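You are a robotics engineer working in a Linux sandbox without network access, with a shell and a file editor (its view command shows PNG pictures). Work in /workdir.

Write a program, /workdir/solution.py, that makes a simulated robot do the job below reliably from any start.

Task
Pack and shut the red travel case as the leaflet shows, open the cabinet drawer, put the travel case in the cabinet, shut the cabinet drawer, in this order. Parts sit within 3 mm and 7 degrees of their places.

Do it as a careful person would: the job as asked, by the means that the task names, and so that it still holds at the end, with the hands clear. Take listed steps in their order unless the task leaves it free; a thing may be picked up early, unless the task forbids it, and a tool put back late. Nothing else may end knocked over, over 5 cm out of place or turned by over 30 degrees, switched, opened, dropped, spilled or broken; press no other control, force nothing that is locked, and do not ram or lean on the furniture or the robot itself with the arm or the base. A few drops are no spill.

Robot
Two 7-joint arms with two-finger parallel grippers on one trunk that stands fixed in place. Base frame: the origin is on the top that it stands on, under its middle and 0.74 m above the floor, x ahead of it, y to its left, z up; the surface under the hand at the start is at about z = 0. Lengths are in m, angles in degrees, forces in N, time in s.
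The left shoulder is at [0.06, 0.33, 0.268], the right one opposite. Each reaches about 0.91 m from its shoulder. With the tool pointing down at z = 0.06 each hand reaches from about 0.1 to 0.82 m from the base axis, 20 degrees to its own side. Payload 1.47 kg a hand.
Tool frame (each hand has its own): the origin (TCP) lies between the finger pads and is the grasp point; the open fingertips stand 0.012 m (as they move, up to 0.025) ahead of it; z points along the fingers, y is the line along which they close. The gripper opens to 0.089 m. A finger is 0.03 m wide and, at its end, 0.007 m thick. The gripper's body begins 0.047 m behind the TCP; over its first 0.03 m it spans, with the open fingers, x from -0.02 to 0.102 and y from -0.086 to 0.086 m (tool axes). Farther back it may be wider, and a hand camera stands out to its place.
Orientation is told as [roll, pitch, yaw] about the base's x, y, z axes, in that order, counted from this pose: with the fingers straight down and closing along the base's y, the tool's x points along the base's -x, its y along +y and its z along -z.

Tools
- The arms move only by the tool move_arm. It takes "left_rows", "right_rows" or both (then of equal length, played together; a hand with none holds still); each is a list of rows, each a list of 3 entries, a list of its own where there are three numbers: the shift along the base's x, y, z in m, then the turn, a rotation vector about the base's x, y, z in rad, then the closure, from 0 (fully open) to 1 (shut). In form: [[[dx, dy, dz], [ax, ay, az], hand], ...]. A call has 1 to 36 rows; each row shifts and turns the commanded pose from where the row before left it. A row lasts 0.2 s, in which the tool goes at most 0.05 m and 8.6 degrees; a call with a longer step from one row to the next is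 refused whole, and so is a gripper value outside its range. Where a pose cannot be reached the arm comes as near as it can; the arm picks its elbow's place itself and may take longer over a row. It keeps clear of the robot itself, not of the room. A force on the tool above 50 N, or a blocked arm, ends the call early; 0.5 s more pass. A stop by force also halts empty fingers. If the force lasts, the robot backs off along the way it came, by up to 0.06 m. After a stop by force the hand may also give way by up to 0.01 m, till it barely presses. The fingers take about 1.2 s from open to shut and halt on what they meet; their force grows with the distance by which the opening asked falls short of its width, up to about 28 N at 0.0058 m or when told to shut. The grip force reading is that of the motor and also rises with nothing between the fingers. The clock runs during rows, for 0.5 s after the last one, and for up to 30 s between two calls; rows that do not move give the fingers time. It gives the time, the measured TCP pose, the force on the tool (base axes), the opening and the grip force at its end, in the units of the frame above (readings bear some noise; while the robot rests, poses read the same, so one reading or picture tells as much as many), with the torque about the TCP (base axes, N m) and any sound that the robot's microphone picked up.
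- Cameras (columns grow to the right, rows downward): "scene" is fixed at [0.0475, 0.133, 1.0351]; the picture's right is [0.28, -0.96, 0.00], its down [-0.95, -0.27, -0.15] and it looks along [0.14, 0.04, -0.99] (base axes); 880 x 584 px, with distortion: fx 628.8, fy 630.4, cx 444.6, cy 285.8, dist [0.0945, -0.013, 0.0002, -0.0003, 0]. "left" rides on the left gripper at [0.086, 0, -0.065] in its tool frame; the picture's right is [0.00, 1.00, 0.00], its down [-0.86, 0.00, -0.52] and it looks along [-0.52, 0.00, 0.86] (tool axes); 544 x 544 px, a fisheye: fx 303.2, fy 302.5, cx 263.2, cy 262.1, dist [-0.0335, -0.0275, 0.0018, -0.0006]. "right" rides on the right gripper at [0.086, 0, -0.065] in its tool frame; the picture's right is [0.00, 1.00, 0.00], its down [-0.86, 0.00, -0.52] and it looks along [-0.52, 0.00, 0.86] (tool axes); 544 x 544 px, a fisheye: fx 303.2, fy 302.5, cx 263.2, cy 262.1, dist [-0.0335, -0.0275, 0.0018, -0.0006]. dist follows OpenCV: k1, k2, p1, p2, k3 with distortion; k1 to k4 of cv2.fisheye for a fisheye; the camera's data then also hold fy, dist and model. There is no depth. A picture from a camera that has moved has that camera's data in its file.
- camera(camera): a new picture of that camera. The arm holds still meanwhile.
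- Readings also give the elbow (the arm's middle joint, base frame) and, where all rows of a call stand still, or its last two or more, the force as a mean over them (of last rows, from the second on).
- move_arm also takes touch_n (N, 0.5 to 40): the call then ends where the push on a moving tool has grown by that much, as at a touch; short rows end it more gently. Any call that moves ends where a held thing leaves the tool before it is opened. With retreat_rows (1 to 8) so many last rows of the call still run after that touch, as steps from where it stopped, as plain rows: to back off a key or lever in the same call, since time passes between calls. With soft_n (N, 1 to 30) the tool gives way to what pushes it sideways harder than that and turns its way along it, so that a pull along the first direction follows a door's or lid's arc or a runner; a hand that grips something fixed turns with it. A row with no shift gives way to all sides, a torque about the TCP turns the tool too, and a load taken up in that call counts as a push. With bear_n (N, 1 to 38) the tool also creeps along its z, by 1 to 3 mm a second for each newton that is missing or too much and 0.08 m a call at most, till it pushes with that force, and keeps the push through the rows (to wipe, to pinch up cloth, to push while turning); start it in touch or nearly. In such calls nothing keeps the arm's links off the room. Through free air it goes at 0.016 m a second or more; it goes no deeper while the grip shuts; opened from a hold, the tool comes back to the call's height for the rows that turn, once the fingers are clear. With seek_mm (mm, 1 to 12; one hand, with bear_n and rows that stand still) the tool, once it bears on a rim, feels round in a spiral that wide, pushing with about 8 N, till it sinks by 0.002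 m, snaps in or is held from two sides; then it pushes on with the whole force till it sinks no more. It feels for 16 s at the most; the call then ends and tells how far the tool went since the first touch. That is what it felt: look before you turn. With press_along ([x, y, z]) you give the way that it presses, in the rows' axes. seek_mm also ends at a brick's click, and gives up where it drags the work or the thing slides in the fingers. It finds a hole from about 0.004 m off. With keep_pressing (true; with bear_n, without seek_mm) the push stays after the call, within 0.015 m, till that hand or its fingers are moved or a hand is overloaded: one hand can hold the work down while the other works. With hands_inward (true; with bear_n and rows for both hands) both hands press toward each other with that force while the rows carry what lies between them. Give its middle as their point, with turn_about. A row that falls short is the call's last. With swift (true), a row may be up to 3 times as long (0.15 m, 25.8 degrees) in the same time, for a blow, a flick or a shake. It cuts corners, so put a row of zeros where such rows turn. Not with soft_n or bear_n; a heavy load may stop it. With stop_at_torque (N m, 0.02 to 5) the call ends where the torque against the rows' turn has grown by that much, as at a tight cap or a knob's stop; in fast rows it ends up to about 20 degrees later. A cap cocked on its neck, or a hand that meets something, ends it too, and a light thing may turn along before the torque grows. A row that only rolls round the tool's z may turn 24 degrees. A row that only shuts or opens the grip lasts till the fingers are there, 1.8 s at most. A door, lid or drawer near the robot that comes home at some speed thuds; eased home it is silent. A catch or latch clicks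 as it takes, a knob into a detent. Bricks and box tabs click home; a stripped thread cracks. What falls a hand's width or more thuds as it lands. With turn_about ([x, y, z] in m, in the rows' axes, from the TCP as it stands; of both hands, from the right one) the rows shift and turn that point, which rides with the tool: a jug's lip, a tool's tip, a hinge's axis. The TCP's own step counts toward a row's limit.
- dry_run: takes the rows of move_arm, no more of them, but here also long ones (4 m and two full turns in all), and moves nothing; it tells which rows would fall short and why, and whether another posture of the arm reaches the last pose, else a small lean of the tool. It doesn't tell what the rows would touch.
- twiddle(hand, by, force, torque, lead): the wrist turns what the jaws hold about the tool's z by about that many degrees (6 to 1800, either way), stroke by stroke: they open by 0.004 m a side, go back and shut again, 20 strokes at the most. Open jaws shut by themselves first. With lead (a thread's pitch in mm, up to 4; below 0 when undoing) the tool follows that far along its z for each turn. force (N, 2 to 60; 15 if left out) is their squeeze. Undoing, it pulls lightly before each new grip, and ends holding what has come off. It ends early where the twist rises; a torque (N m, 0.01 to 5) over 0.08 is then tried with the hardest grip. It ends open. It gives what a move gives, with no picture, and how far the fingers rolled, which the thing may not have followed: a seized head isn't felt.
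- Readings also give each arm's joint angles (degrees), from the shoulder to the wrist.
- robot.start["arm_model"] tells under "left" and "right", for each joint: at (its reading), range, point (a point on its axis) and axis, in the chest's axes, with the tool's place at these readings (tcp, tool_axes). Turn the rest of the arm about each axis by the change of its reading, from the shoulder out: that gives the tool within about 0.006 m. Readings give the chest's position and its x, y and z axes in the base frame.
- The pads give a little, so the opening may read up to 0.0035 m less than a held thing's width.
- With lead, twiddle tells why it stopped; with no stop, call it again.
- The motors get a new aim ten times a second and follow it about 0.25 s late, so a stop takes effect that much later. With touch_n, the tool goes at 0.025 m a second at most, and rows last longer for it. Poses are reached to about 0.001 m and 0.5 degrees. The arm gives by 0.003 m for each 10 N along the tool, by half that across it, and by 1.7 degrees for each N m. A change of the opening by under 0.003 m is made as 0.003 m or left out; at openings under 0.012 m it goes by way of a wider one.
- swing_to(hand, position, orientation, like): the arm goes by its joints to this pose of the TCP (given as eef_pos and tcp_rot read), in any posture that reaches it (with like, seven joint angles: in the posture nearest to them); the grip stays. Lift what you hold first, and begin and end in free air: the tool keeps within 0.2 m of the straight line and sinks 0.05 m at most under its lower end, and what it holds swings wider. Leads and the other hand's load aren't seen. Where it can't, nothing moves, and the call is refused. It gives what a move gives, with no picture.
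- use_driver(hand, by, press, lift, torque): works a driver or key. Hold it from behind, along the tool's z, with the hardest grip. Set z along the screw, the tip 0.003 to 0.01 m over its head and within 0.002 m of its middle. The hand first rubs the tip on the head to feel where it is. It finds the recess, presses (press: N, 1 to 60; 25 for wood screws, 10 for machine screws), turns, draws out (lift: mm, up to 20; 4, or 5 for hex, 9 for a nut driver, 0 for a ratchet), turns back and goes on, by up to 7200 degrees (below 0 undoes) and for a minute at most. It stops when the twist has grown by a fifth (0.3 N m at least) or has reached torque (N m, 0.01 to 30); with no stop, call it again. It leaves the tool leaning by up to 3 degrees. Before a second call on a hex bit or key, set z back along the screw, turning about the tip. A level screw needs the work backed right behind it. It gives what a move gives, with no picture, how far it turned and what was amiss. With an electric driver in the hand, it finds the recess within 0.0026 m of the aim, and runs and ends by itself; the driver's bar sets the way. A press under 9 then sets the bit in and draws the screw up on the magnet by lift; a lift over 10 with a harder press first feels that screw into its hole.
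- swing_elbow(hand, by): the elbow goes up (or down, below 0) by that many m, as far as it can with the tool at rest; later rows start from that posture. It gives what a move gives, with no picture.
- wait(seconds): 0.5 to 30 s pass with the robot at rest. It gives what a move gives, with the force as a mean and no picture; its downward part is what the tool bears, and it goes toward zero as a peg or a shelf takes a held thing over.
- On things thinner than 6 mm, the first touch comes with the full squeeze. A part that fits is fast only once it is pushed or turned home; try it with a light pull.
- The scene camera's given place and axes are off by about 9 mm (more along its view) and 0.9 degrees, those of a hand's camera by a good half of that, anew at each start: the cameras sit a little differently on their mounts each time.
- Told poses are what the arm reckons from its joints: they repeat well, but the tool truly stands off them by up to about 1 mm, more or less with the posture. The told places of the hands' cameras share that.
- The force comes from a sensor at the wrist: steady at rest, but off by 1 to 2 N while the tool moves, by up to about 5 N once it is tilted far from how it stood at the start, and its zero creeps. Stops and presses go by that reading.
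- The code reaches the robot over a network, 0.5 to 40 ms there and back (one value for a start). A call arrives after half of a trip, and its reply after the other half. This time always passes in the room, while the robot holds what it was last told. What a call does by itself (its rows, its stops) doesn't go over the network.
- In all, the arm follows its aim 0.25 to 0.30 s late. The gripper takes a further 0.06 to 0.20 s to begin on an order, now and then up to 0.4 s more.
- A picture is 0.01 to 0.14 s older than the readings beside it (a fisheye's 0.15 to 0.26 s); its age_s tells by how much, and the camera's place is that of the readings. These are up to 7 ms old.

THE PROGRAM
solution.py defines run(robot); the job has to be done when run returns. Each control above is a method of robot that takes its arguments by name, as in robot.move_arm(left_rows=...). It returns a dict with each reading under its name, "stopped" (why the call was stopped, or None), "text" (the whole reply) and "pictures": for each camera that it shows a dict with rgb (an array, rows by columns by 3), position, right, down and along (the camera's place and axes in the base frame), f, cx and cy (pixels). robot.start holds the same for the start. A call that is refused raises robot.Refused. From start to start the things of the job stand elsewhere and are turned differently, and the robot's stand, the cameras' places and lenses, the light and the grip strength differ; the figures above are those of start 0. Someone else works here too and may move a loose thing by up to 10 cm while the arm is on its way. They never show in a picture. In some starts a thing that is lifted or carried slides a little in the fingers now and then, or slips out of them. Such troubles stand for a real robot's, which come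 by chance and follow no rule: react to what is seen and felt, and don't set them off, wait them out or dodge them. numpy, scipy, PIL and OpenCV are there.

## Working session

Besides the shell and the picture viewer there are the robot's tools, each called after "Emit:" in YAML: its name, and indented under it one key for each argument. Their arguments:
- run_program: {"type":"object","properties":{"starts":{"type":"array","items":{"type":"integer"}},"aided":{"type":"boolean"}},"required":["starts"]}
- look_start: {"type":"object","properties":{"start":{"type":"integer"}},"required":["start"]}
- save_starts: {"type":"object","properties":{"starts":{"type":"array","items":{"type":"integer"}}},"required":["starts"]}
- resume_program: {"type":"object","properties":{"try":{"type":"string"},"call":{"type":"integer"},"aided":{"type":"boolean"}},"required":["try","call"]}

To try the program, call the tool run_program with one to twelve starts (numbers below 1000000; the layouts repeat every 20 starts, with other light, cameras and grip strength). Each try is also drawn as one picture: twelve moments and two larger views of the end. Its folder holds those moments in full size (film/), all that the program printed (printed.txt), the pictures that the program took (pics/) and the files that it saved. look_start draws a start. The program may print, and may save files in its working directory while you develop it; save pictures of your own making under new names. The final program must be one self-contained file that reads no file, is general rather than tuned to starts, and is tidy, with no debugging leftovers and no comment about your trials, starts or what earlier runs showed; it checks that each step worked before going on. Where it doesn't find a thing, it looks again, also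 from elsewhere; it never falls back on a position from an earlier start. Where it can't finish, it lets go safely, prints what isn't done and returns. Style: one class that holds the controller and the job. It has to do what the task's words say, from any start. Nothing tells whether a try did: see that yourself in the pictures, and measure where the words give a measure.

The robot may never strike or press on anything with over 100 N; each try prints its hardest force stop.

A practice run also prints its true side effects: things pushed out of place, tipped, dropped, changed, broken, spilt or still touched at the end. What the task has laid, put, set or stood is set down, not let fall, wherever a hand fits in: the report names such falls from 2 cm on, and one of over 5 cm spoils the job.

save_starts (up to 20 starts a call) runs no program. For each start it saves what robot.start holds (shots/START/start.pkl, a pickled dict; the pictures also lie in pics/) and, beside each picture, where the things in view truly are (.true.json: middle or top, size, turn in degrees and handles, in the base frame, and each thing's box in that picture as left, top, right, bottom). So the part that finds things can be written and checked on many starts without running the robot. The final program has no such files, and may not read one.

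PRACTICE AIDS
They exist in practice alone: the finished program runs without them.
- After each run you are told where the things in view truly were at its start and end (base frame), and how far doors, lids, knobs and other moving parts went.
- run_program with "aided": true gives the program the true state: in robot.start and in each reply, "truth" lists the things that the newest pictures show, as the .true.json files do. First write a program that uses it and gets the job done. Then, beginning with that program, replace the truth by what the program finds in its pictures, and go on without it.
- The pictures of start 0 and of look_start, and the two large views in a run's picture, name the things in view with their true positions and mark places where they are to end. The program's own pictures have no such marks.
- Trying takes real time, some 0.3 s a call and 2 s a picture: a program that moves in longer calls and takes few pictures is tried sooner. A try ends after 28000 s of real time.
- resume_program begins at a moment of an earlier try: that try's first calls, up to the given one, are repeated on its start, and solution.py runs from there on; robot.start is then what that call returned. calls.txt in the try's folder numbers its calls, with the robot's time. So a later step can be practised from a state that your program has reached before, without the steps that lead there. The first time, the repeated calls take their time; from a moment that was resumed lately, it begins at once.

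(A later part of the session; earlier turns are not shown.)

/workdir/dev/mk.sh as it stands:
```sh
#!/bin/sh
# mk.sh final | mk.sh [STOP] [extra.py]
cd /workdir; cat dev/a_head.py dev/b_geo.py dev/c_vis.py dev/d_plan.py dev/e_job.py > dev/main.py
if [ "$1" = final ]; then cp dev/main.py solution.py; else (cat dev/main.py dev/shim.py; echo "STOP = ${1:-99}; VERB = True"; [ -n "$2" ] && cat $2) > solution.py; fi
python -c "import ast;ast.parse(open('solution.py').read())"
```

```bash
cd /workdir && sed -n 960,1390p solution.py
```

```text
                now = self.aim[hand]
                poses = at(now[[0, 1, 3]], x, y, now[2] + rise, 0, *np.outer(now[4:], lean))
                poses = poses[np.argsort(-room(hand, poses, self.things, self.bulk(hand)) - rise / 2)]
                self.move(hand, next((pose for pose in poses if self.reaches(hand, pose[None])), now), 12, touch=5)

    # --------------------------------------------------------------------------------- looking

    def picture(self, hand):
        self.readings = self.robot.wait(seconds=.6)
        picture = self.robot.camera(camera=hand)['pictures'][hand]
        return make_view(picture, self.pose(hand), self.gap(hand), self.mount[hand])

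    def look(self, hand, point, span):
        """A view from straight above a point, with little turning of the hand."""
        turn, pitch = grid(range(-180, 180, 20), (18, 6, 30))
        poses = by(at([*point[:2], self.aim[hand][3]], 0, 0, point[2] + span, turn, pitch), CAMERA)
        self.approach(hand, poses[:, None], cost=abs(pitch - 18) / 4)
        return self.picture(hand)

    def locate(self, hand, name, span=160, base=0.):
        """Look closely at a thing, following it if it has been moved. Gives the last view."""
        for far in (0, 1, 0, 1, 0):
            known = self.things[name]
            view = self.look(hand, [*known[:2], base + 10], span + 150 * far)
            place = self.recognise(view, name, known, 60 + 100 * far, base)
            if place is not None:
                self.things[name] = place
                if not far and np.linalg.norm(place[:2] - known[:2]) < 30:
                    return view
        self.survey([name])
        raise Setback(f'the {name} was not where it had been')

    def recognise(self, view, name, near, reach, base=0.):
        """The place of a thing if a view shows it within a reach of a place, else None."""
        place, score = match([view], name, near, reach, 60, base)
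        if score < (.15 if name == 'case' else .3):  # packed tools hide much of the case's lining
            return None
        if name in EDGES:
            place, _ = fit(view, name, place, not view['mount'].any()) or (None, None)
        return place

    def follow_case(self, view):
        """Update the open case's place from a view, or from a new one. Gives the view that showed it."""
        place = self.recognise(view, 'case', self.things['case'], 25)
        if place is None:
            return self.locate('right', 'case')
        self.things['case'] = place
        return view

    def survey(self, names=('case', 'rest', 'cabinet', 'leaflet')):
        """Find things from high above, from more places as long as one of them is in doubt."""
        fresh = self.readings is self.robot.start
        views = [make_view(self.robot.start['pictures'][hand], self.aim[hand], self.gap(hand), self.mount[hand])
                 for hand in SIDE if fresh]
        found = {name: (None, .25) for name in names}
        for count, (hand, x, y) in enumerate(LOOKOUTS):
            if count > 1 or not fresh:
                self.park(OTHER[hand])
            self.swing_up(hand, x, y)
            views.append(self.picture(hand))
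            for name, some in product(names, (views, views[-1:])):
                sighted = match(some, name, np.array([400., 0, -90]), (600, 350), SPREADS.get(name, 180))
                found[name] = max(found[name], sighted, key=lambda entry: entry[1])
            self.things.update({name: place for name, (place, _) in found.items() if place is not None})
            if count > 0 and min(score for _, score in found.values()) > .42:
                break
        missing = [name for name, (place, _) in found.items() if place is None]
        if missing:
            raise Setback('not to be seen: ' + ', '.join(missing))
        self.things.setdefault('drawer', self.things['cabinet'])

    def calibrate(self, hand):
        """Find how the hand's camera truly sits, from views of the open case from all sides."""
        self.park(OTHER[hand])
        self.mount[hand][:] = 0
        self.locate(hand, 'case', 190)
        views, traces = [], []
        for twist, span, pitch, aside in ((260, 170, 18, 55), (260, 170, 18, -55), (180, 240, 18, 0),
                                          (100, 170, 18, 55), (100, 170, 18, -55), (150, 150, 0, 0)):
            point = np.r_[self.things['case'][:2], 10]
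            turn, lean = grid((0, 20, -20, 45, -45), (0, 12, -12, 25, -25))
            poses = by(sighting(point, span, bearing(hand, point) - twist + turn, pitch + lean), [0, aside, 0])
            self.approach(hand, poses[:, None], cost=abs(turn) / 8 + abs(lean) / 4)
            views.append(self.picture(hand))
            found = fit(views[-1], 'case', match(views[-1:], 'case', self.things['case'], 20, 5)[0], 1)
            if not found:
                raise Setback('the case does not show clearly')
            traces.append(found[1])
        place, mount, misfit = solve(views, traces, self.things['case'], self.mount[hand], 1, .5)
        if misfit > .45:
            raise Setback('the views of the case disagree')
        self.things['case'], self.mount[hand][:] = place, mount

    # ----------------------------------------------------------------------------- making room

    def tries_near(self, cases):
        return sum(remoteness(cases, place) < 40 for place in self.tried)

    def plan_table(self):
        """Places for the case and the rest at which the hands have room, moving both little and
        not carrying the case over the tools."""
        fixed, case, rest = self.obstacles('case', 'rest'), self.things['case'], self.things['rest']
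        cases = np.vstack([case, spots(range(-140, -79, 10))])
        case_worth = np.minimum(packing_room(cases, fixed), 22) - 100 * (abs(wrap(cases[:, 2] + 90)) > 51)
        case_worth += np.clip(np.max([lid_room(hand, cases, fixed) for hand in SIDE], 0), 0, 20) / 3
        case_worth -= 8 * ramp(cases[:, 1], 100, 200) + 5 * self.tries_near(cases)
        case_worth[0] += 4
        rests = np.vstack([rest, rest + grid(range(-100, 241, 20), range(-300, 161, 20), range(-60, 61, 20)).T])
        rests = rests[(picking_room(rests, fixed) > 0) | (np.arange(len(rests)) == 0)]
        slides = sweep(rest, rests)
        dragging = np.max([room('right', rest_grip(slides, end, flip), fixed).min(1)
                           for end, flip in product((1, -1), (0, 180))], 0)
        dragging = np.minimum(dragging, clearance(footprint('rest', slides[:, 1:]), fixed).min((1, 2)) + 5)
        dragging[0] = np.inf
        rest_worth = np.minimum(np.minimum(picking_room(rests, fixed), dragging), 22)
        rest_worth -= np.linalg.norm((rests - rest) * [1, 1, 3], axis=1) / 50
        rest_worth[0] += 8
        cases, case_worth = cases[case_worth > 0], case_worth[case_worth > 0]
        keep = np.argsort(-rest_worth)[:300]
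        rests, rest_worth = rests[keep], rest_worth[keep]
        if not len(cases):
            raise Setback('there is no room to work at the case')
        apart = np.array([distance(footprint('case', cases), 'rest', place).min(-1) for place in rests])
        path = at(sweep(case, cases))
        passing = np.maximum([distance(path, 'rest', place).min(-1) for place in rests],
                             distance(path, 'rest', rest).min(-1))
        worth = (rest_worth + self.luck(rest_worth))[:, None] + case_worth + self.luck(case_worth)
        worth += np.minimum(apart - 30, 0) + np.minimum(passing - 55, 0) / 4
        r, c = np.unravel_index(worth.argmax(), worth.shape)
        return cases[c], rests[r]

    def arrange(self):
        """Bring the case and the rest to where the two hands can work on them."""
        self.park('left')
        self.locate('right', 'rest', 230)
        case, rest = self.plan_table()
        if np.linalg.norm(rest - self.things['rest']) > 1:
            swept = footprint('rest', sweep(self.things['rest'], rest)).reshape(-1, 3)
            if distance(swept, 'case', self.things['case']).min() < 15:
                self.move_case(self.refuge(case, swept))
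            self.drag_rest(rest)
        self.move_case(case)

    def refuge(self, goal, swept):
        """A place for the case, at or near its goal, that is clear of the points that the rest will sweep."""
        others, places = self.obstacles('case'), np.vstack([goal, spots((goal[2], self.things['case'][2]))])
        free = np.min([distance(swept, 'case', places[:, None]).min(-1) - 10,
                       np.max([room('right', hinge_grip(places, 5, flip), others) for flip in (0, 180)], 0),
                       clearance(footprint('case', places), others).min(-1)], 0)
        worth = np.minimum(free, 15) - remoteness(places, goal) / 50 - 8 * ramp(places[:, 1], 100, 200)
        return places[np.argmax(worth + self.luck(free))]

    def move_case(self, goal):
        """Carry the open case by its hinge, beside the tools if it holds any."""
        for _ in range(3):
            self.locate('right', 'case')
            off = self.things['case'] - goal
            if np.linalg.norm(off[:2]) < 8 and abs(wrap(off[2])) < 5:
                return
            x, flip = grid((38,) if len(self.laid) > 2 else (5, 38, -48), (0, 180))
            here, there = hinge_grip(self.things['case'], x, flip), hinge_grip(goal, x, flip)
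            plans = np.stack([raised(here, 25), here], 1)
            ending = np.minimum(room('right', there, self.obstacles('case')), 15)
            index = self.approach('right', plans, ['case'], abs(x) / 10 - ending)
            self.grasp('right', here[index], 26, 7)
            self.carry('right', 'case', goal, there[index], 15)
            self.release('right', 22)
        raise Setback('the case does not stay where it is put')

    def carry(self, hand, name, goal, pose, height):
        """Lift the grasped case, take it to a place and lower it till it stands. If the arm can't
        bring it there, take it back."""
        width, start, origin = self.gap(hand), self.aim[hand], self.take_along(hand, name)
        hover = partial(self.approach, hand, but=['drawer', 'cabinet'], pace=25)
        try:
            self.move(hand, raised(start, 12), 5)
            hover(raised(pose, height))
            if abs(self.gap(hand) - width) > 3:
                raise Setback('the case has slipped')
            self.move(hand, raised(pose, -2), 3, touch=3)
        except Setback:
            if len(self.load[hand]):
                self.balked.append(hand)
                goal, pose = origin, start
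                hover(raised(pose, height))
                self.move(hand, raised(pose, -2), 3, touch=3)
                self.release(hand, width + 8)
            raise
        finally:
            self.things[name] = goal + np.r_[self.aim[hand][:2] - pose[:2], self.aim[hand][3] - pose[3]]

    def drag_rest(self, goal):
        """Slide the rest over the table by the end of its rails."""
        for _ in range(3):
            self.locate('right', 'rest', 230)
            start = self.things['rest']
            goal = np.r_[goal[:2], start[2] + wrap(2 * (goal[2] - start[2])) / 2]
            if np.linalg.norm(start - goal) < 8:
                return
            plans = [rest_grip(sweep(start, goal), end, flip) for end, flip in product((1, -1), (0, 180))]
            plan = plans[self.approach('right', [[raised(plan[0], 30), *plan] for plan in plans], ['rest'])]
            self.grasp('right', plan[0], 62, 41)
            self.homes.setdefault('rest', start)
            self.things['rest'] = goal
            self.move('right', plan, 5, touch=12)
            self.release('right', 55)
        raise Setback('the rest does not stay where it is put')

    # --------------------------------------------------------------------------------- packing

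    def feel_level(self):
        """Touch the floor of the case, to know heights as the right arm tells them."""
        self.park('left')
        self.locate('right', 'case')
        self.fingers('right', 0)
        pose = at(self.things['case'], 35, -29, BASE_FLOOR + fingertip(0))
        self.approach('right', [raised(pose, 20), pose], ['case'])
        self.level = self.touch_down('right', pose) - pose[2]
        self.release('right', 30)

    def pack(self, tool):
        """Bring a tool from the rest under its loop. If room is short or that fails again and
        again, the case is moved, but not before a stray tool is out of the way."""
        self.park('left')
        case, rest, fixed = self.things['case'], self.things['rest'], self.obstacles('case', 'rest')
        cramped = min(packing_room(case, fixed), picking_room(rest, fixed)) < -3 or abs(wrap(case[2] + 90)) > 65
        if cramped or self.tries_near(case) > 2:
            if self.lost and tool.name not in self.laid and picking_room(rest, fixed) > -3:
                self.pick(tool)
                self.put_on_rest(tool, tool.grip[0])
            self.arrange()
        self.tried.append(self.things['case'])
        if tool.name not in self.laid:
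            self.pick(tool)
            try:
                self.lay(tool)
            finally:
                if len(self.load['right']) and tool.name not in self.laid:
                    self.put_on_rest(tool, tool.grip[0])
        self.push_home(tool)
        self.lost, self.tried = [], []

    def pick(self, tool):
        """Take a tool from its berth. One that fell is first brought back there and turned as it had
        lain: it is upside down if it looks unlike its portrait, unless its other face did more so."""
        other_face = 0
        for count in range(8):
            view, place = self.inspect(tool, .43 - .03 * count if self.lost else .33)
            if place is None or abs(wrap(place[2] - self.things['rest'][2])) > 90:
                other_face = unlike = 0
                if not self.retrieve(tool, self.find(tool) if place is None else np.r_[place, RAIL_TOP, 0]):
                    continue
                place = shifted(self.things['rest'], 0, tool.berth)
                self.move('right', at(place, tool.grip[0], 0, 90))
            else:
                first = self.portraits.setdefault(tool.name, portrait(view, tool, place))
                unlike = unlikeness(view, tool, place, first) if self.lost or count else 0
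            self.lift(tool, place)
            if self.edgewise(tool):
                self.turn_over(tool, 1)
            elif unlike > max(.1, .8 * other_face):
                self.turn_over(tool, 2)
                other_face = unlike
            else:
                return
            self.put_on_rest(tool, tool.grip[0])
        raise Setback(f'the {tool.name} does not lie as it should')

    def inspect(self, tool, least):
        """A view of a tool's berth, and the tool's place if it fits there that well, either way round."""
        for again in (False, True):
            if again:
                self.locate('right', 'rest', 230)
            berth = shifted(self.things['rest'], 0, tool.berth)
            self.approach('right', at(berth, tool.grip[0], 0, 90))
            self.fingers('right', tool.width + 14)
            view = self.picture('right')
            (ahead, score), (behind, rival) = (match([view], tool.name, berth + [0, 0, turn], (10, 8), 10, RAIL_TOP)
                                               for turn in (0, 180))
            if max(score, rival) > least:
                return view, behind if rival > score and self.lost else ahead
        return view, None

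    def lift(self, tool, place):
        """Feel for the rails beside a tool in its berth, and take it by its rear end."""
        (grip_x, grip_z), gap = tool.grip, tool.width + 14
        self.fingers('right', gap)
        pose = at(place, 28, 0, RAIL_TOP + fingertip(gap))
        self.move('right', raised(pose, 12), 15)
        rail = self.touch_down('right', pose)
        self.move('right', [raised(self.aim['right'], 1), at(place, grip_x, 0, rail + max(grip_z, 1)),
                            at(place, grip_x, 0, rail + grip_z)], 8)
        self.pinch(tool, grip_x, self.pose('right')[2] - rail + fingertip(gap))

    def pinch(self, tool, x, depth):
        """Close on a tool whose underside is that far ahead of the TCP, and raise it."""
        if not .5 < self.fingers('right', 0) < tool.width + 2.5:
            raise Setback(f'the grip missed the {tool.name}')
        self.load['right'] = [[x + side * tool.length / 2, 0, depth] for side in (1, -1)]
        self.move('right', raised(self.aim['right'], 20), 6)

    def edgewise(self, tool):
        return self.gap('right') < (tool.width + tool.height) / 2

    def surroundings(self, tool):
        """The loops and the other tools, as boxes."""
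        case, boxes = self.things['case'], []
        for other in TOOLS:
            packed = other.name in self.laid
            place = shifted(case, LOOP_X, other.lane) if packed else shifted(self.things['rest'], -1, other.berth)
            x, y, low = other.length / 2 + 3, other.width / 2 + 2.5, other.floor if packed else RAIL_TOP
            boxes += [(place, -x, x, -y, y, low, low + other.height)] * (other is not tool)
        return boxes + [(case, -28, -15.5, -54, 54, 5, 11)]

    def find(self, tool):
        """Look for a stray tool: where something left a hand, round its berth and round the case."""
        self.locate('right', 'case')
        self.fingers('right', 0)
        case, rest, known = self.things['case'], self.things['rest'], self.surroundings(tool)

        def seek(centre, span, reach):
            points = [at(centre + [0, 0, turn], span / 4)[:3] for turn in (0, 120, 240)]
            views = [oddities(self.look('right', point, span), case, rest, known) for point in points]
            return find_stray(views, tool, centre, reach, relief(case, rest) + known, self.obstacles('case', 'rest'))

        finds = []
        for centre in [*self.lost[-1:], shifted(rest, 0, tool.berth), case, shifted(rest, -90), shifted(rest, 110)]:
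            with suppress(Setback):
                finds.append(seek(centre, 190, 100))
                if finds[-1][1] > .3:
                    break
        lie, score = max(finds, key=lambda entry: entry[1], default=(None, 0))
        if score < .1:
            raise Setback(f'the {tool.name} is not to be seen')
        return seek(lie[:3], 140, 10)[0]

    def retrieve(self, tool, lie):
        """Lay a stray tool in its berth, and tell whether it lies there on its edge. One that may
        not come to be level in the hand is laid on the bare table instead, to be taken anew."""
        boxes = relief(self.things['case'], self.things['rest']) + self.surroundings(tool)
        poses, x, gap, slack, above = map(np.array, zip(*stray_grips(tool, lie, boxes)))
        poses, flip = raised(poses, self.level), (poses[:, 3] - lie[2]).round()
        berths = at(self.things['rest'], x, tool.berth, 45, flip)
        cost = (3 * np.clip(above, -1, 6) ** 2 * np.sign(above) + abs(x - 5) / 3 - slack + abs(poses[:, 4]) / 2
                - np.minimum(room('right', berths, self.obstacles('rest')), 15))
        index = self.approach('right', np.stack([raised(poses, 25), poses], 1), ['case', 'rest'], cost)
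        pose, x, flip = poses[index], x[index], flip[index]
        self.fingers('right', gap[index])
        self.trim('right')
        self.move('right', raised(pose, -1.5), 1.5, touch=2)
        self.lost.append(lie[:3])
        if self.fingers('right', 0) < .5:
            self.fingers('right', gap[index])
            return self.work_free(tool, lie, boxes, above[index])
        self.pinch(tool, -x if flip else x, self.pose('right')[2] - self.level - lie[3])
        if lie[4] or pose[4] or lie[3] not in (0, RAIL_TOP):
            return self.put_on_table(x, flip)
        edgewise = self.edgewise(tool)
        self.put_on_rest(tool, x, flip)
        return edgewise

    def work_free(self, tool, lie, boxes, above):
        """Move a stray tool sideways, away from what lies too close beside it for a finger: with
        the open fingers round it if it stands out enough, else by dragging it."""
        x, y = grid(np.linspace(-.4, .4, 9) * tool.length, range(4, 25, 2))
        side = min((1, -1), key=lambda side: ground(at(lie, x, side * y), boxes).mean())
        if above < tool.height - 1:
            self.move('right', raised(self.aim['right'], 1) + at(lie, 0, 15 * side) - at(lie), 2, touch=3)
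        self.release('right', self.opening['right'])
        case = self.things['case']
        if above >= tool.height - 1 and distance(at(lie), 'case', case) < 0:
            inside = np.r_[local(case, lie), wrap(lie[2] - case[2])]
            self.drag(tool._replace(floor=lie[3]), inside, *shifted(inside * [0, 0, 1], 0, 16 * side)[:2])

    def put_on_table(self, x, flip):
        """Lay the tool that is held at that x on a free spot nearby."""
        places = spots((-60, -90, -120))
        poses = at(places, x, 0, fingertip(0) + self.level, flip)
        free = np.minimum(clearance(footprint('shut case', places), self.things).min(-1),
                          room('right', poses, self.things))
        cost = np.linalg.norm(places[:, :2] - self.aim['right'][:2], axis=1) / 20 - np.minimum(free, 25)
        index = self.approach('right', np.stack([raised(poses, 30), poses], 1), cost=cost, pace=30)
        self.move('right', poses[index], 2, touch=6)
        self.release('right', self.gap('right') + 14)
        self.lost.append(places[index])

    def turn_over(self, tool, quarters):
        """Turn the held tool about its length: the left hand takes it end on and spins it between
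        the right hand's open fingers, a quarter turn at a time."""
        ends = np.array(self.load['right'])
        point = max(tool.grip[0] - 6, 21), 0, ends[0, 2] - (tool.width if self.edgewise(tool) else tool.height) / 2
        holds = grid(range(240, 361, 40), range(-160, 41, 40), (120, 170), (-75, -90, -105), [45], [0]).T
        takes = np.array([spindle(hold, point) for hold in holds])
        margins = np.minimum(room('left', takes, self.things).min(1), room('right', holds, self.things))
        index = self.approach('right', holds[:, None], cost=holds[:, 2] / 5 - np.minimum(margins, 55), pace=30)
        before, take, spun = takes[index]
        self.fingers('left', 24)
        self.approach('left', takes[index])
        self.move('left', take, 10)
        self.trim('left')
        ends[:, 2] = PINCH + tool.height / 2
        for _ in range(quarters):
            self.take_over('left', ends)
            self.move('left', spun)
            self.move('right', by(holds[index], [0, 0, PINCH - point[2]]))
            self.take_over('right', ends)
            self.move('left', take)
        self.move('left', before, 15)
        self.park('left')

    def take_over(self, hand, load):
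        if self.fingers(hand, 0) < .5:
            raise Setback(f'the {hand} hand missed the tool')
        self.load = {hand: load, OTHER[hand]: []}
        self.fingers(OTHER[hand], 24)

    def put_on_rest(self, tool, x, flip=0):
        """Lay the tool that is held at that x in its berth."""
        pose = at(self.things['rest'], x, tool.berth, RAIL_TOP + self.level + self.load['right'][0][2], flip)
        self.approach('right', [raised(pose, 20), pose], ['rest'], pace=30)
        self.move('right', raised(pose, -1), 3, touch=2)
        self.release('right', self.gap('right') + 12)

    def tip_in_hand(self, view, tool):
        """The underside of the held tool's tip, in the tool frame."""
        pose, depth = self.pose('right'), self.load['right'][0][2]
        held = np.r_[pose[:2], pose[3]]
        place, score = match([on_red(view)], tool.name, shifted(held, -tool.grip[0]), (8, 2), 0, pose[2] - depth)
        if score < .1 or self.gap('right') < max(tool.width - 4, .8):
            raise Setback(f'the {tool.name} is not in the hand as it should be')
        x, y = local(held, shifted(place, -tool.length / 2))
```

```bash
cd /workdir && sed -n 1390,1820p solution.py
```

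```text
        x, y = local(held, shifted(place, -tool.length / 2))
        return np.array([-x, y, depth])

    def lay(self, tool):
        """Slide the tip of the held tool into its loop and let it lie on the case's floor."""
        self.approach('right', at(self.things['case'], 68, -28.8, 64), pace=35)
        known, view = self.things['case'], self.picture('right')
        if self.follow_case(view) is not view or remoteness(self.things['case'], known) > 10:
            raise Setback('the case has been moved')
        tip, case, floor = self.tip_in_hand(view, tool), self.things['case'], tool.floor + self.level
        depth, first, last, skew = tool.feed

        def tip_at(inside, z, pitch=first, yaw=.7 * skew):
            return by(at(case, LOOP_MOUTH - inside, tool.lane, z, yaw, pitch), tip)

        if self.move('right', [tip_at(-3, RIM + 7), tip_at(-3, floor + 4)], 10, touch=6):
            raise Setback(f'the {tool.name} met something on the way down')
        place, score = match([self.picture('right')], 'case', case, 25, 10)
        if score < .1 or remoteness(place, case) > 4.5:
            raise Setback('the case has been moved')
        self.laid.add(tool.name)
        self.trim('right')
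        if self.move('right', tip_at(-3, floor - 1), 1, touch=1.5):
            floor += max(self.aim['right'][2] - tip_at(-3, floor + .5)[2], 0)  # the tip may have sagged
        if self.move('right', [tip_at(min(depth, 14), floor - .5), tip_at(depth, floor - .3, last, skew)], 2, touch=5):
            self.move('right', raised(self.aim['right'], .5))
        view = self.picture('right')
        if over_loop(view, match([view], 'case', case, 25, 10)[0], tool, [LOOP_X, tool.lane, 0]):
            self.laid.remove(tool.name)
            self.move('right', [tip_at(-3, floor + 1), tip_at(-3, RIM + 12)], 4)
            raise Setback(f'the {tool.name} has gone over its loop')
        self.release('right', max(12, tool.width + 3.5))

    def lie_of(self, tool):
        """Look where a tool lies in or near its lane, in the case's frame. One on top of its loop is a stray."""
        lane = shifted(self.things['case'], -5, tool.lane)
        view = self.follow_case(self.look('right', [*lane[:2], 10], 150))
        case = self.things['case']
        lining = at(case, *grid(np.linspace(-66, 66, 5), np.sign(tool.lane) * np.array([4, 53.5]), [RIM]))
        loop = at(case, *grid((-27.5, -16), tool.lane + np.array([-9, 9]), (tool.floor, tool.floor + tool.height + 2)))
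        inside = masked(on_red(view), covered(view, lining[:, :3]) * (1 - covered(view, loop[:, :3])))
        place, score = match([inside], tool.name, shifted(case, 0, tool.lane), (34, 5), 10, tool.floor)
        lie = np.r_[local(case, place), wrap(place[2] - case[2])]
        if score < .2 or over_loop(view, case, tool, lie):
            self.laid.remove(tool.name)
            self.lost.append(lane)
            raise Setback(f'the {tool.name} is not in its lane')
        return lie

    def push_home(self, tool):
        """Push a laid tool through its loop till it is seen to be in its place. The pushes aim
        a little short, since a tool is hard to bring back."""
        goal, before = LOOP_X + tool.heel[0], np.inf
        for count in range(10):
            lie = self.lie_of(tool)
            left, skewed = lie[0] - LOOP_X, abs(lie[2]) > 4.6
            if left < 1.05 + .08 * count and np.hypot(left, lie[1] - tool.lane) < 1.85 + .07 * count and not skewed:
                return
            if abs(left) < 6 and (count and left < 0 or abs(before - left) < 2):
                goal -= left - .7
            before = left
            (tip_x, tip_y, _), (heel_x, heel_y, _) = shifted(lie, np.array([-tool.length / 2, tool.heel[0]]))
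            if tip_x > LOOP_MOUTH - 2 and abs(tip_y - tool.lane) > 3:
                self.drag(tool, lie, 2 if heel_x < 50 else 0, tool.lane - tip_y)
            elif left < 3 * skewed or heel_x > 58:
                self.drag(tool, lie, 1.5 + 3 * skewed - left if left < 3 else -15, tool.lane - heel_y)
            else:
                self.push(tool, lie, goal)
        raise Setback(f'the {tool.name} does not go into its place')

    @contextmanager
    def case_held(self, forward):
        """Have the left hand bear on the case: on its front rims against a forward push, else
        on the floor behind them, between the lanes."""
        over = holder(self.things['case'], -72 if forward else -49.5, 25)
        away = by(over, [0, 0, 45])
        if hand_clearance(np.linspace(away, over, 4), self.obstacles('case', 'rest')).min() < 3:
            raise Setback('the left hand has no room to hold the case')
        self.fingers('left', 58 if forward else 34)
        self.approach('left', [away, over], ['case'])
        if self.move('left', over, 5, touch=6) or not self.move('left', raised(over, -19), 1.5, touch=3):
            raise Setback('the left hand missed the case')
        self.move('left', raised(self.aim['left'], -3))
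        yield
        self.move('left', [over, away], 12)
        self.park('left')

    def push(self, tool, lie, goal):
        """Push a tool's rear end to a goal with the back of a finger, steering it onto the middle
        of its lane. A rear end close to the wall is started with the other finger outside the wall."""
        heel_x, heel_y, _ = shifted(lie, tool.heel[0])
        gap, goal = (0, goal) if heel_x < 50 else (24, 42)
        start = heel_x + min(((53.4 if gap == 0 else 60.4) - heel_x) / 2, 5)
        steer = np.clip(1.45 * (tool.lane - heel_y), -9, 9)
        y = np.sign(tool.lane) * np.clip(abs(tool.lane) - 4, 21 + abs(steer) / 2, 36 - abs(steer) / 2)
        z = tool.floor + tool.heel[1] + self.level + fingertip(gap)
        xs = np.array([start, start, heel_x, (heel_x + 3 * goal) / 4, goal]) + FINGER + gap / 2
        plans = np.array([at(self.things['case'], xs, y + steer * np.array([-.5, -.5, -.5, .5, .5]),
                             z + np.array([15, 0, 0, 0, 0]), yaw) for yaw in (-90, 90)])
        plan = plans[self.approach('right', plans, ['case'])]
        ahead = unit(plan[2] - plan[1])
        self.fingers('right', gap)
        with self.case_held(True):
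            case, _ = fit(self.picture('right'), 'case', self.things['case']) or (self.things['case'], None)
            plan[:, :2] += (shifted(case, heel_x, y) - shifted(self.things['case'], heel_x, y))[:2]
            self.things['case'] = case
            self.move('right', plan[0], 5)
            self.trim('right')
            for _ in range(4):
                if not self.move('right', plan[1], 2, touch=2):
                    break
                plan[2:, 2] = self.aim['right'][2] + .4
                if plan[2, 2] < z + tool.height + .5:
                    break
                plan[1] += 1.2 * ahead
                plan[2:, 2] = z
                self.move('right', [raised(self.aim['right'], 2), raised(plan[1], 11)], 4)
            self.move('right', plan[2:], 2, touch=8)
            back = self.aim['right'] - 2 * ahead
            self.move('right', [back, raised(back, 25)], 12)

    def drag(self, tool, lie, way, aside):
        """Slide a tool along its lane and across it, with an edge of the fingertips pressed on its back."""
        x, y, _ = shifted(lie, np.clip(55 - lie[0], 0, tool.heel[0] - 5))
        path = np.array([x, y, tool.floor + tool.height + self.level]) + [[0, 0, 15], [0, 0, 0], [way, aside, 0]]
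        turn, lean = grid((0, 20, -20, 35, -35), (25, 15))[..., None]
        plans = by(at(self.things['case'], *path.T, 180 + turn, -lean), [14, 0, fingertip(0)])
        plan = plans[self.approach('right', plans, ['case'], (abs(turn) / 5 - lean / 2)[:, 0])]
        self.fingers('right', 0)
        with self.case_held(way < 0):
            self.trim('right')
            plan[1:, 2] = self.touch_down('right', plan[1]) - 5
            self.move('right', plan[1], 2)
            self.shove('right', plan[2])
            self.move('right', raised(self.aim['right'], np.array([6, 25])), 8)

    def check_packing(self):
        """Look at each tool once more, and see to any that has shifted since it was packed."""
        self.park('left')
        for tool in TOOLS:
            x, y, yaw = self.lie_of(tool) if tool.name in self.laid else np.full(3, np.inf)
            if np.hypot(x - LOOP_X, y - tool.lane) > 2.2 or abs(yaw) > 6:
                self.pack(tool)
        self.lost.clear()

    # --------------------------------------------------------------------------------- the lid

    def shut_case(self):
        """Swing the lid over and press it home, till the case is seen and felt to be shut."""
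        hand = 'right'
        for _ in range(4):
            seen = self.sight_case(hand)
            if seen == 'case':
                if self.lost or self.tried:
                    self.check_packing()
                hand = self.make_room_for_lid()
                self.raise_lid(hand)
            elif seen and self.press_lid(hand):
                return
            self.lower_lid(hand)
        raise Setback('the lid does not shut')

    def sight_case(self, hand):
        """Look at the case and keep it under the name of the state that it is seen in. Gives that
        name, or None if it looks neither open nor shut, as when its lid stands."""
        self.park(OTHER[hand])
        state = 'case' if 'case' in self.things else 'shut case'
        hinge = shifted(self.things[state], 0, HALF * (state == 'shut case'))
        for span, reach in ((220, 60), (340, 170)):
            view = self.look(hand, at(hinge, 0, -15, 10)[:3], span)
            for name, place in (('case', hinge), ('shut case', shifted(hinge, 0, -HALF))):
                place = self.recognise(view, name, place, reach)
                if place is not None:
                    self.things = {**self.obstacles('case', 'shut case'), name: place}
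                    return name
        if state == 'case':
            raise Setback('the case is not to be seen')

    def make_room_for_lid(self):
        """Move the case unless a hand has good room to swing its lid, and that has not failed there
        again and again. Gives the hand that is to do it."""
        others, case = self.obstacles('case'), self.things['case']
        cases = np.vstack([case, spots(range(-180, 180, 15))])
        free = np.minimum(clearance(footprint('case', cases), others).min(-1) - 10,
                          np.max([room('right', hinge_grip(cases, 38, flip), others) for flip in (0, 180)], 0))
        free[0] = np.inf
        worth = np.minimum([lid_room(hand, cases, others) for hand in SIDE], np.minimum(free, 22))
        worth -= remoteness(cases, case) / 30 + 5 * self.tries_near(cases)
        worth[:, 0] += 5
        for side, index in zip(*np.unravel_index(np.argsort(-worth, None)[:8], worth.shape)):
            hand, arcs = list(SIDE)[side], lid_arcs(cases[index], 6)
            self.park(OTHER[hand])
            self.untwist(hand)
            if any(self.route(hand, arc[0], arc) for arc in arcs[arc_room(hand, arcs, others) > 0]):
                if index:
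                    self.park('left')
                    self.move_case(cases[index])
                return hand
        raise Setback('there is no room to swing the lid')

    def raise_lid(self, hand):
        """Pinch the lid's end wall and swing it up till it stands. The hand turns before it leans,
        since both at once would fling the elbow aside."""
        self.park(OTHER[hand])
        self.locate(hand, 'case')
        case = self.things['case']
        self.tried.append(case)
        arcs = lid_arcs(case, 6)
        arc = arcs[self.approach(hand, arcs, ['case'], -np.minimum(arc_room(hand, arcs, self.obstacles('case')), 22))]
        self.fingers(hand, 13)
        self.approach(hand, arc[1:], ['case'])
        self.grasp(hand, arc[2], 13, 2.5, .5)
        self.things = {**self.obstacles('case'), 'shut case': shifted(case, 0, -HALF)}
        self.move(hand, arc[3:-2], 5, touch=10)
        self.fingers(hand, 13)
        self.move(hand, withdrawal(self.aim[hand], 18), 12)

    def lower_lid(self, hand):
        """With a finger on either side of the standing lid's edge, tip it over and ease it down."""
        hinge = shifted(self.things['shut case'], 0, HALF)
        starts = at(hinge, 35, -3, 62, np.array([0, 180]))
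        flip = 180 * self.approach(hand, np.stack([raised(starts, 50), starts], 1), ['shut case'])
        self.fingers(hand, 80)
        if self.move(hand, starts[flip // 180], 6, touch=3):
            raise Setback('the fingers met the lid on the way down')
        self.fingers(hand, 45)
        for ajar in (78, 66, 54, 44, 36, 30, 25, 21):
            pose, self.opening[hand] = astride(hinge, ajar, flip)
            self.move(hand, pose, 4)
        aside = raised(self.aim[hand], 0)
        aside[:2] = shifted(np.r_[aside[:2], hinge[2]], 0, -5)[:2]
        self.move(hand, [aside, raised(aside, 50)], 4)

    def press_lid(self, hand):
        """Press on the lid near its clasp, and tell whether it lies as low as a shut lid does."""
        self.fingers(hand, 0)
        poses = at(self.things['shut case'], 0, -8, SHUT_HEIGHT + fingertip(0), np.arange(0, 360, 90))
        pose = poses[self.approach(hand, np.stack([raised(poses, 60), poses], 1), ['shut case'])]
        shut = not self.move(hand, raised(pose, 4), 5, touch=3) and self.move(hand, raised(pose, -5), 1.5, touch=3)
        if shut:
            self.move(hand, raised(self.aim[hand], -3), 1.5)
        self.move(hand, raised(pose, 60), 15)
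        return shut

    # ----------------------------------------------------------------------------- the cabinet

    def out(self):
        return -local(self.things['cabinet'], self.things['drawer'])[1]

    def read_drawer(self, hand):
        """Look where the cabinet stands and how far its drawer is out."""
        self.make_way(hand)
        for span, reach in ((290, 30), (350, 120), (250, 120)):
            view = self.look(hand, at(self.things['cabinet'], 0, -85 - self.out() / 2, 44)[:3], span)
            state = 'cabinet' if self.out() > 30 else 'shut cabinet'
            cabinet = self.recognise(view, state, self.things['cabinet'], reach)
            if cabinet is not None:
                for part, y, out, play, least in (('drawer', -88, 78, 62, .45), ('knob', -109.5, 8, 10, .25)):
                    place, score = match([view], part, shifted(cabinet, 0, y - out), (0, play), 0)
                    if score > least:
                        out = np.clip(y - local(cabinet, place)[1], 0, DRAWER_TRAVEL)
                        self.things.update(cabinet=cabinet, drawer=shifted(cabinet, 0, -out))
                        return
        raise Setback('the drawer is not to be seen')

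    def nudge_cabinet(self):
        """If the robot is in the drawer's way, slide the cabinet a little by the shut drawer's knob."""
        aside, back = grid(range(-44, 45, 4), range(0, 41, 4))
        home = self.homes.setdefault('cabinet', self.things['cabinet'])
        for _ in range(2):
            cabinet = self.things['cabinet']
            places = nudged(cabinet, aside, back)
            middle, knob = (np.linalg.norm((at(places, 0, y) - at(home, 0, y))[:, :2], axis=1) for y in (0, -110))
            free = clearance(footprint('cabinet', places), self.obstacles('cabinet', 'drawer'), ()).min(-1)
            reaching = [body_room(hand, berth_in_drawer(places, DRAWER_TRAVEL), DRAWER_FLOOR, {}) for hand in SIDE]
            worth = np.minimum(drawer_room(places).min(-1), 8) + np.minimum(np.max(reaching, 0), 50) / 8
            best = np.argmax(worth - np.hypot(aside, back) / 15 - 100 * ((middle > 38) | (knob > 47) | (free < 5)))
            if drawer_room(cabinet).min() < 3 and (aside[best] or back[best]):
                self.read_drawer(self.stroke(0, aside[best], back[best]))

    def clear_drawers_way(self):
        """Have the shut case lie clear of the drawer, where a hand that reaches into it can take it."""
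        self.read_drawer('left')
        self.nudge_cabinet()
        cabinet = self.things['cabinet']
        out = drawer_limit(cabinet)
        others = {**self.obstacles('shut case'), 'drawer': shifted(cabinet, 0, -out)}
        places = np.vstack([self.things['shut case'], spots(range(-90, 90, 30))])
        reaching = [np.minimum(body_room(hand, places, 0, others),
                               body_room(hand, berth_in_drawer(cabinet, out), DRAWER_FLOOR, {})) for hand in SIDE]
        free = np.minimum(np.max(reaching, 0), clearance(footprint('shut case', places), others).min(-1) - 15)
        if free[0] < 8:
            now = self.obstacles('shut case')
            carrying = np.array([body_room(hand, places, 0, now) for hand in SIDE])
            carrying = np.minimum(carrying, carrying[:, :1])
            best = np.argmax(np.minimum(np.minimum(free, carrying.max(0)), 20)
                             - np.linalg.norm(places[:, :2] - places[0, :2], axis=1) / 40)
            hand = list(SIDE)[carrying[:, best].argmax()]
            self.put(hand, self.sight_shut_case(hand), places[best], 0, 15)
            self.sight_shut_case(hand)

    def slide_drawer(self, opening):
        """Pull the drawer out as far as it comes, or push it home; with a new grip where room ends."""
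        hand, before = 'left', -np.inf
        for _ in range(5):
            self.read_drawer(hand)
            goal = drawer_limit(self.things['cabinet']) if opening else 0
            at_stop = abs(self.out() - before) < 2 and (self.out() > 100 if opening else self.out() < 3)
            if abs(self.out() - goal) < (2.5 if opening else 1.6) or at_stop:
                return
            before, hand = self.out(), self.stroke(goal)
        raise Setback('the drawer does not go all the way')

    def stroke(self, goal, aside=0., back=0.):
        """Slide the drawer toward a goal with one grip, or nudge the cabinet so far. Gives the hand."""
        cabinet, start = self.things['cabinet'], self.out()
        inward, nudge = at(cabinet, 0, 1) - at(cabinet), at(cabinet, aside, back) - at(cabinet)
        for hand, poses, gap, width, out in drawer_strokes(cabinet, start, goal, self.obstacles('drawer'))[:30]:
            self.make_way(hand)
            self.untwist(hand)
            if self.travel(hand, withdrawal(poses[0], 45)[0], [*poses, *withdrawal(poses[-1] + nudge, 45)]):
                self.grasp(hand, poses[0], gap, width)
                end = self.aim[hand] + (start - out) * inward
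                cabinet = nudged(cabinet, aside, back)
                self.things.update(cabinet=cabinet, drawer=shifted(cabinet, 0, -out))
                if nudge.any():
                    self.shove(hand, end + nudge)
                elif not self.move(hand, end - np.clip(start - out, -6, 6) * inward, 5, touch=7):
                    self.move(hand, end + {0: 4, DRAWER_TRAVEL: -2}.get(out, 0) * inward, 1, touch=8)
                self.fingers(hand, gap)
                self.move(hand, withdrawal(self.aim[hand], 45), 15)
                return hand
        raise Setback('no hand reaches the drawer')

    def sight_shut_case(self, hand):
        """Look at the shut case and give the height of its underside; after a fall, feel for that."""
        self.park(OTHER[hand])
        base = DRAWER_FLOOR * (distance(at(self.things['shut case']), 'drawer', self.things['drawer']) < 0)
        self.locate(hand, 'shut case', 200, base)
        if self.lost:
            print('The shut case has fallen; the tools in it cannot be checked again.')
            self.fingers(hand, 0)
            poses = at(self.things['shut case'], 0, 0, 105 + fingertip(0), np.arange(0, 360, 45))
            self.move(hand, raised(poses[self.approach(hand, poses[:, None])], -82), 3, touch=2)
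            base = max(self.pose(hand)[2] - fingertip(0) - SHUT_HEIGHT, 0)
            self.move(hand, raised(self.aim[hand], 60), 15)
            self.locate(hand, 'shut case', 200, base)
        return base

    def put(self, hand, base, goal, floor, height):
        """Take the shut case across its width, and set it down on a floor from that height."""
        flip, turn, pitch = grid((0, 180), (0, 180), BODY_PITCHES)
        here = body_grip(self.things['shut case'], base, flip, pitch)
        there = body_grip(goal, floor, flip + turn, pitch)
        ending = np.minimum(room(hand, there, {} if floor else self.obstacles('shut case')), 25)
        swing = np.array([abs(winding(hand, a) - winding(hand, b))[0] for a, b in zip(here, there)])
        above, gap, but = (35, 75, ['shut case']) if base < 5 else (60, 66, ['shut case', 'drawer'])
        index = self.approach(hand, np.stack([raised(here, above), here], 1), but, pitch / 10 + swing / 30 - ending)
        self.grasp(hand, here[index], gap, 56)
        self.lost.clear()
        self.carry(hand, 'shut case', goal + [0, 0, turn[index]], there[index], height)
        self.release(hand, 63, height + 30)

    def stow_case(self):
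        """Set the shut case down in the open drawer, and see that it lies there."""
        berth = berth_in_drawer(self.things['cabinet'], self.out())
        margins = {hand: min(body_room(hand, self.things['shut case'], 0, self.obstacles('shut case')),
                             body_room(hand, berth, DRAWER_FLOOR, {})) for hand in SIDE}
        hand = max(SIDE, key=lambda hand: margins[hand] - 10 * self.balked.count(hand))
        self.read_drawer(hand)
        for _ in range(3):
            base = self.sight_shut_case(hand)
            x, y = local(self.things['drawer'], footprint('shut case', self.things['shut case']))
            if abs(base - DRAWER_FLOOR) < 6 and abs(x).max() < 110 and y.min() > -80:
                del self.things['shut case']
                return
            self.put(hand, base, berth_in_drawer(self.things['cabinet'], self.out()), DRAWER_FLOOR, 53)
        raise Setback('the case does not lie in the drawer')

    # --------------------------------------------------------------------------------- the job

    def tidy_up(self):
        """Slide the rest back to where it stood, and take the hands away."""
        self.park('left')
        if 'rest' in self.homes:
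            self.drag_rest(self.homes['rest'])
        self.park('right')

    def steps(self):
        return [('find the things', self.survey),
                ("calibrate the right hand's camera", partial(self.calibrate, 'right')),
                ('make room to work', self.arrange),
                ('feel the height of the case', self.feel_level),
                ("calibrate the left hand's camera", partial(self.calibrate, 'left')),
                *[(f'pack the {tool.name}', partial(self.pack, tool)) for tool in TOOLS],
                ('check the packing', self.check_packing),
                ('shut the case', self.shut_case),
                ("clear the drawer's way", self.clear_drawers_way),
                ('open the drawer', partial(self.slide_drawer, True)),
                ('put the case in the drawer', self.stow_case),
                ('shut the drawer', partial(self.slide_drawer, False)),
                ('tidy up', self.tidy_up)]

    def recover(self, afresh):
        """Let go after a setback and, to start afresh, bring both arms into a plain posture."""
        swings = [partial(self.swing_up, hand, 370, 330 * SIDE[hand]) for hand in SIDE if afresh]
        for action in [self.let_go, *swings]:
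            with suppress(Setback, self.robot.Refused):
                action()

    def run(self):
        steps = self.steps()
        for index, (name, step) in enumerate(steps):
            for self.setbacks in range(10):
                try:
                    step()
                    break
                except (Setback, self.robot.Refused, LookupError, ValueError) as setback:
                    print(f'{name}: {setback}')
                    self.recover(self.setbacks % 2)
            else:
                print('Not done: ' + ', '.join(name for name, _ in steps[index:]))
                return
        print('Done.')


def run(robot):
    Job(robot).run()
```

```bash
cd /workdir && tail -c 200 dev/b_geo.py | cat -A | tail -4; head -3 dev/c_vis.py | cat -A; echo >> dev/b_geo.py; dev/mk.sh final; grep -n -B3 -- '^# -----' solution.py | head -60; python -m pyflakes solution.py 2>&1 | head; python -m pycodestyle --max-line-length=119 solution.py 2>&1 | head; awk 'length>119' solution.py; cp solution.py dev/final117.py
```

```text
 end[2], 45)) for end in (start, goal))$
        yield (np.vstack([up, np.c_[points, np.full(len(points), height), angles], down[::-1]]),$
               cost + abs(height - high) / 40 + abs(bow) / 30)$
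$
# ------------------------------------------------------------------------------------- vision$
$
17-
18-Setback = RuntimeError
19-
20:# ---------------------------------------------------------------------------------- the robot
--
34-FINGER = 7.  # thickness at the tip
35-PINCH = 20.5  # how far ahead of the TCP a tool is taken over from the other hand
36-
37:# --------------------------------------------------------------------------------- the things
--
126-         'shut cabinet': ('orange', np.array([s for s in outline(CABINET_TOP + [0, -1], 86, 92) if s[1] > -90]))}
127-
128-
129:# ----------------------------------------------------------------------------------- geometry
--
319-               cost + abs(height - high) / 40 + abs(bow) / 30)
320-
321-
322:# ------------------------------------------------------------------------------------- vision
--
572-    return lies[scores.argmax()], scores.max()
573-
574-
575:# ----------------------------------------------------------------- where the hands have to go
python3.13: No module named pyflakes
python3.13: No module named pycodestyle
```

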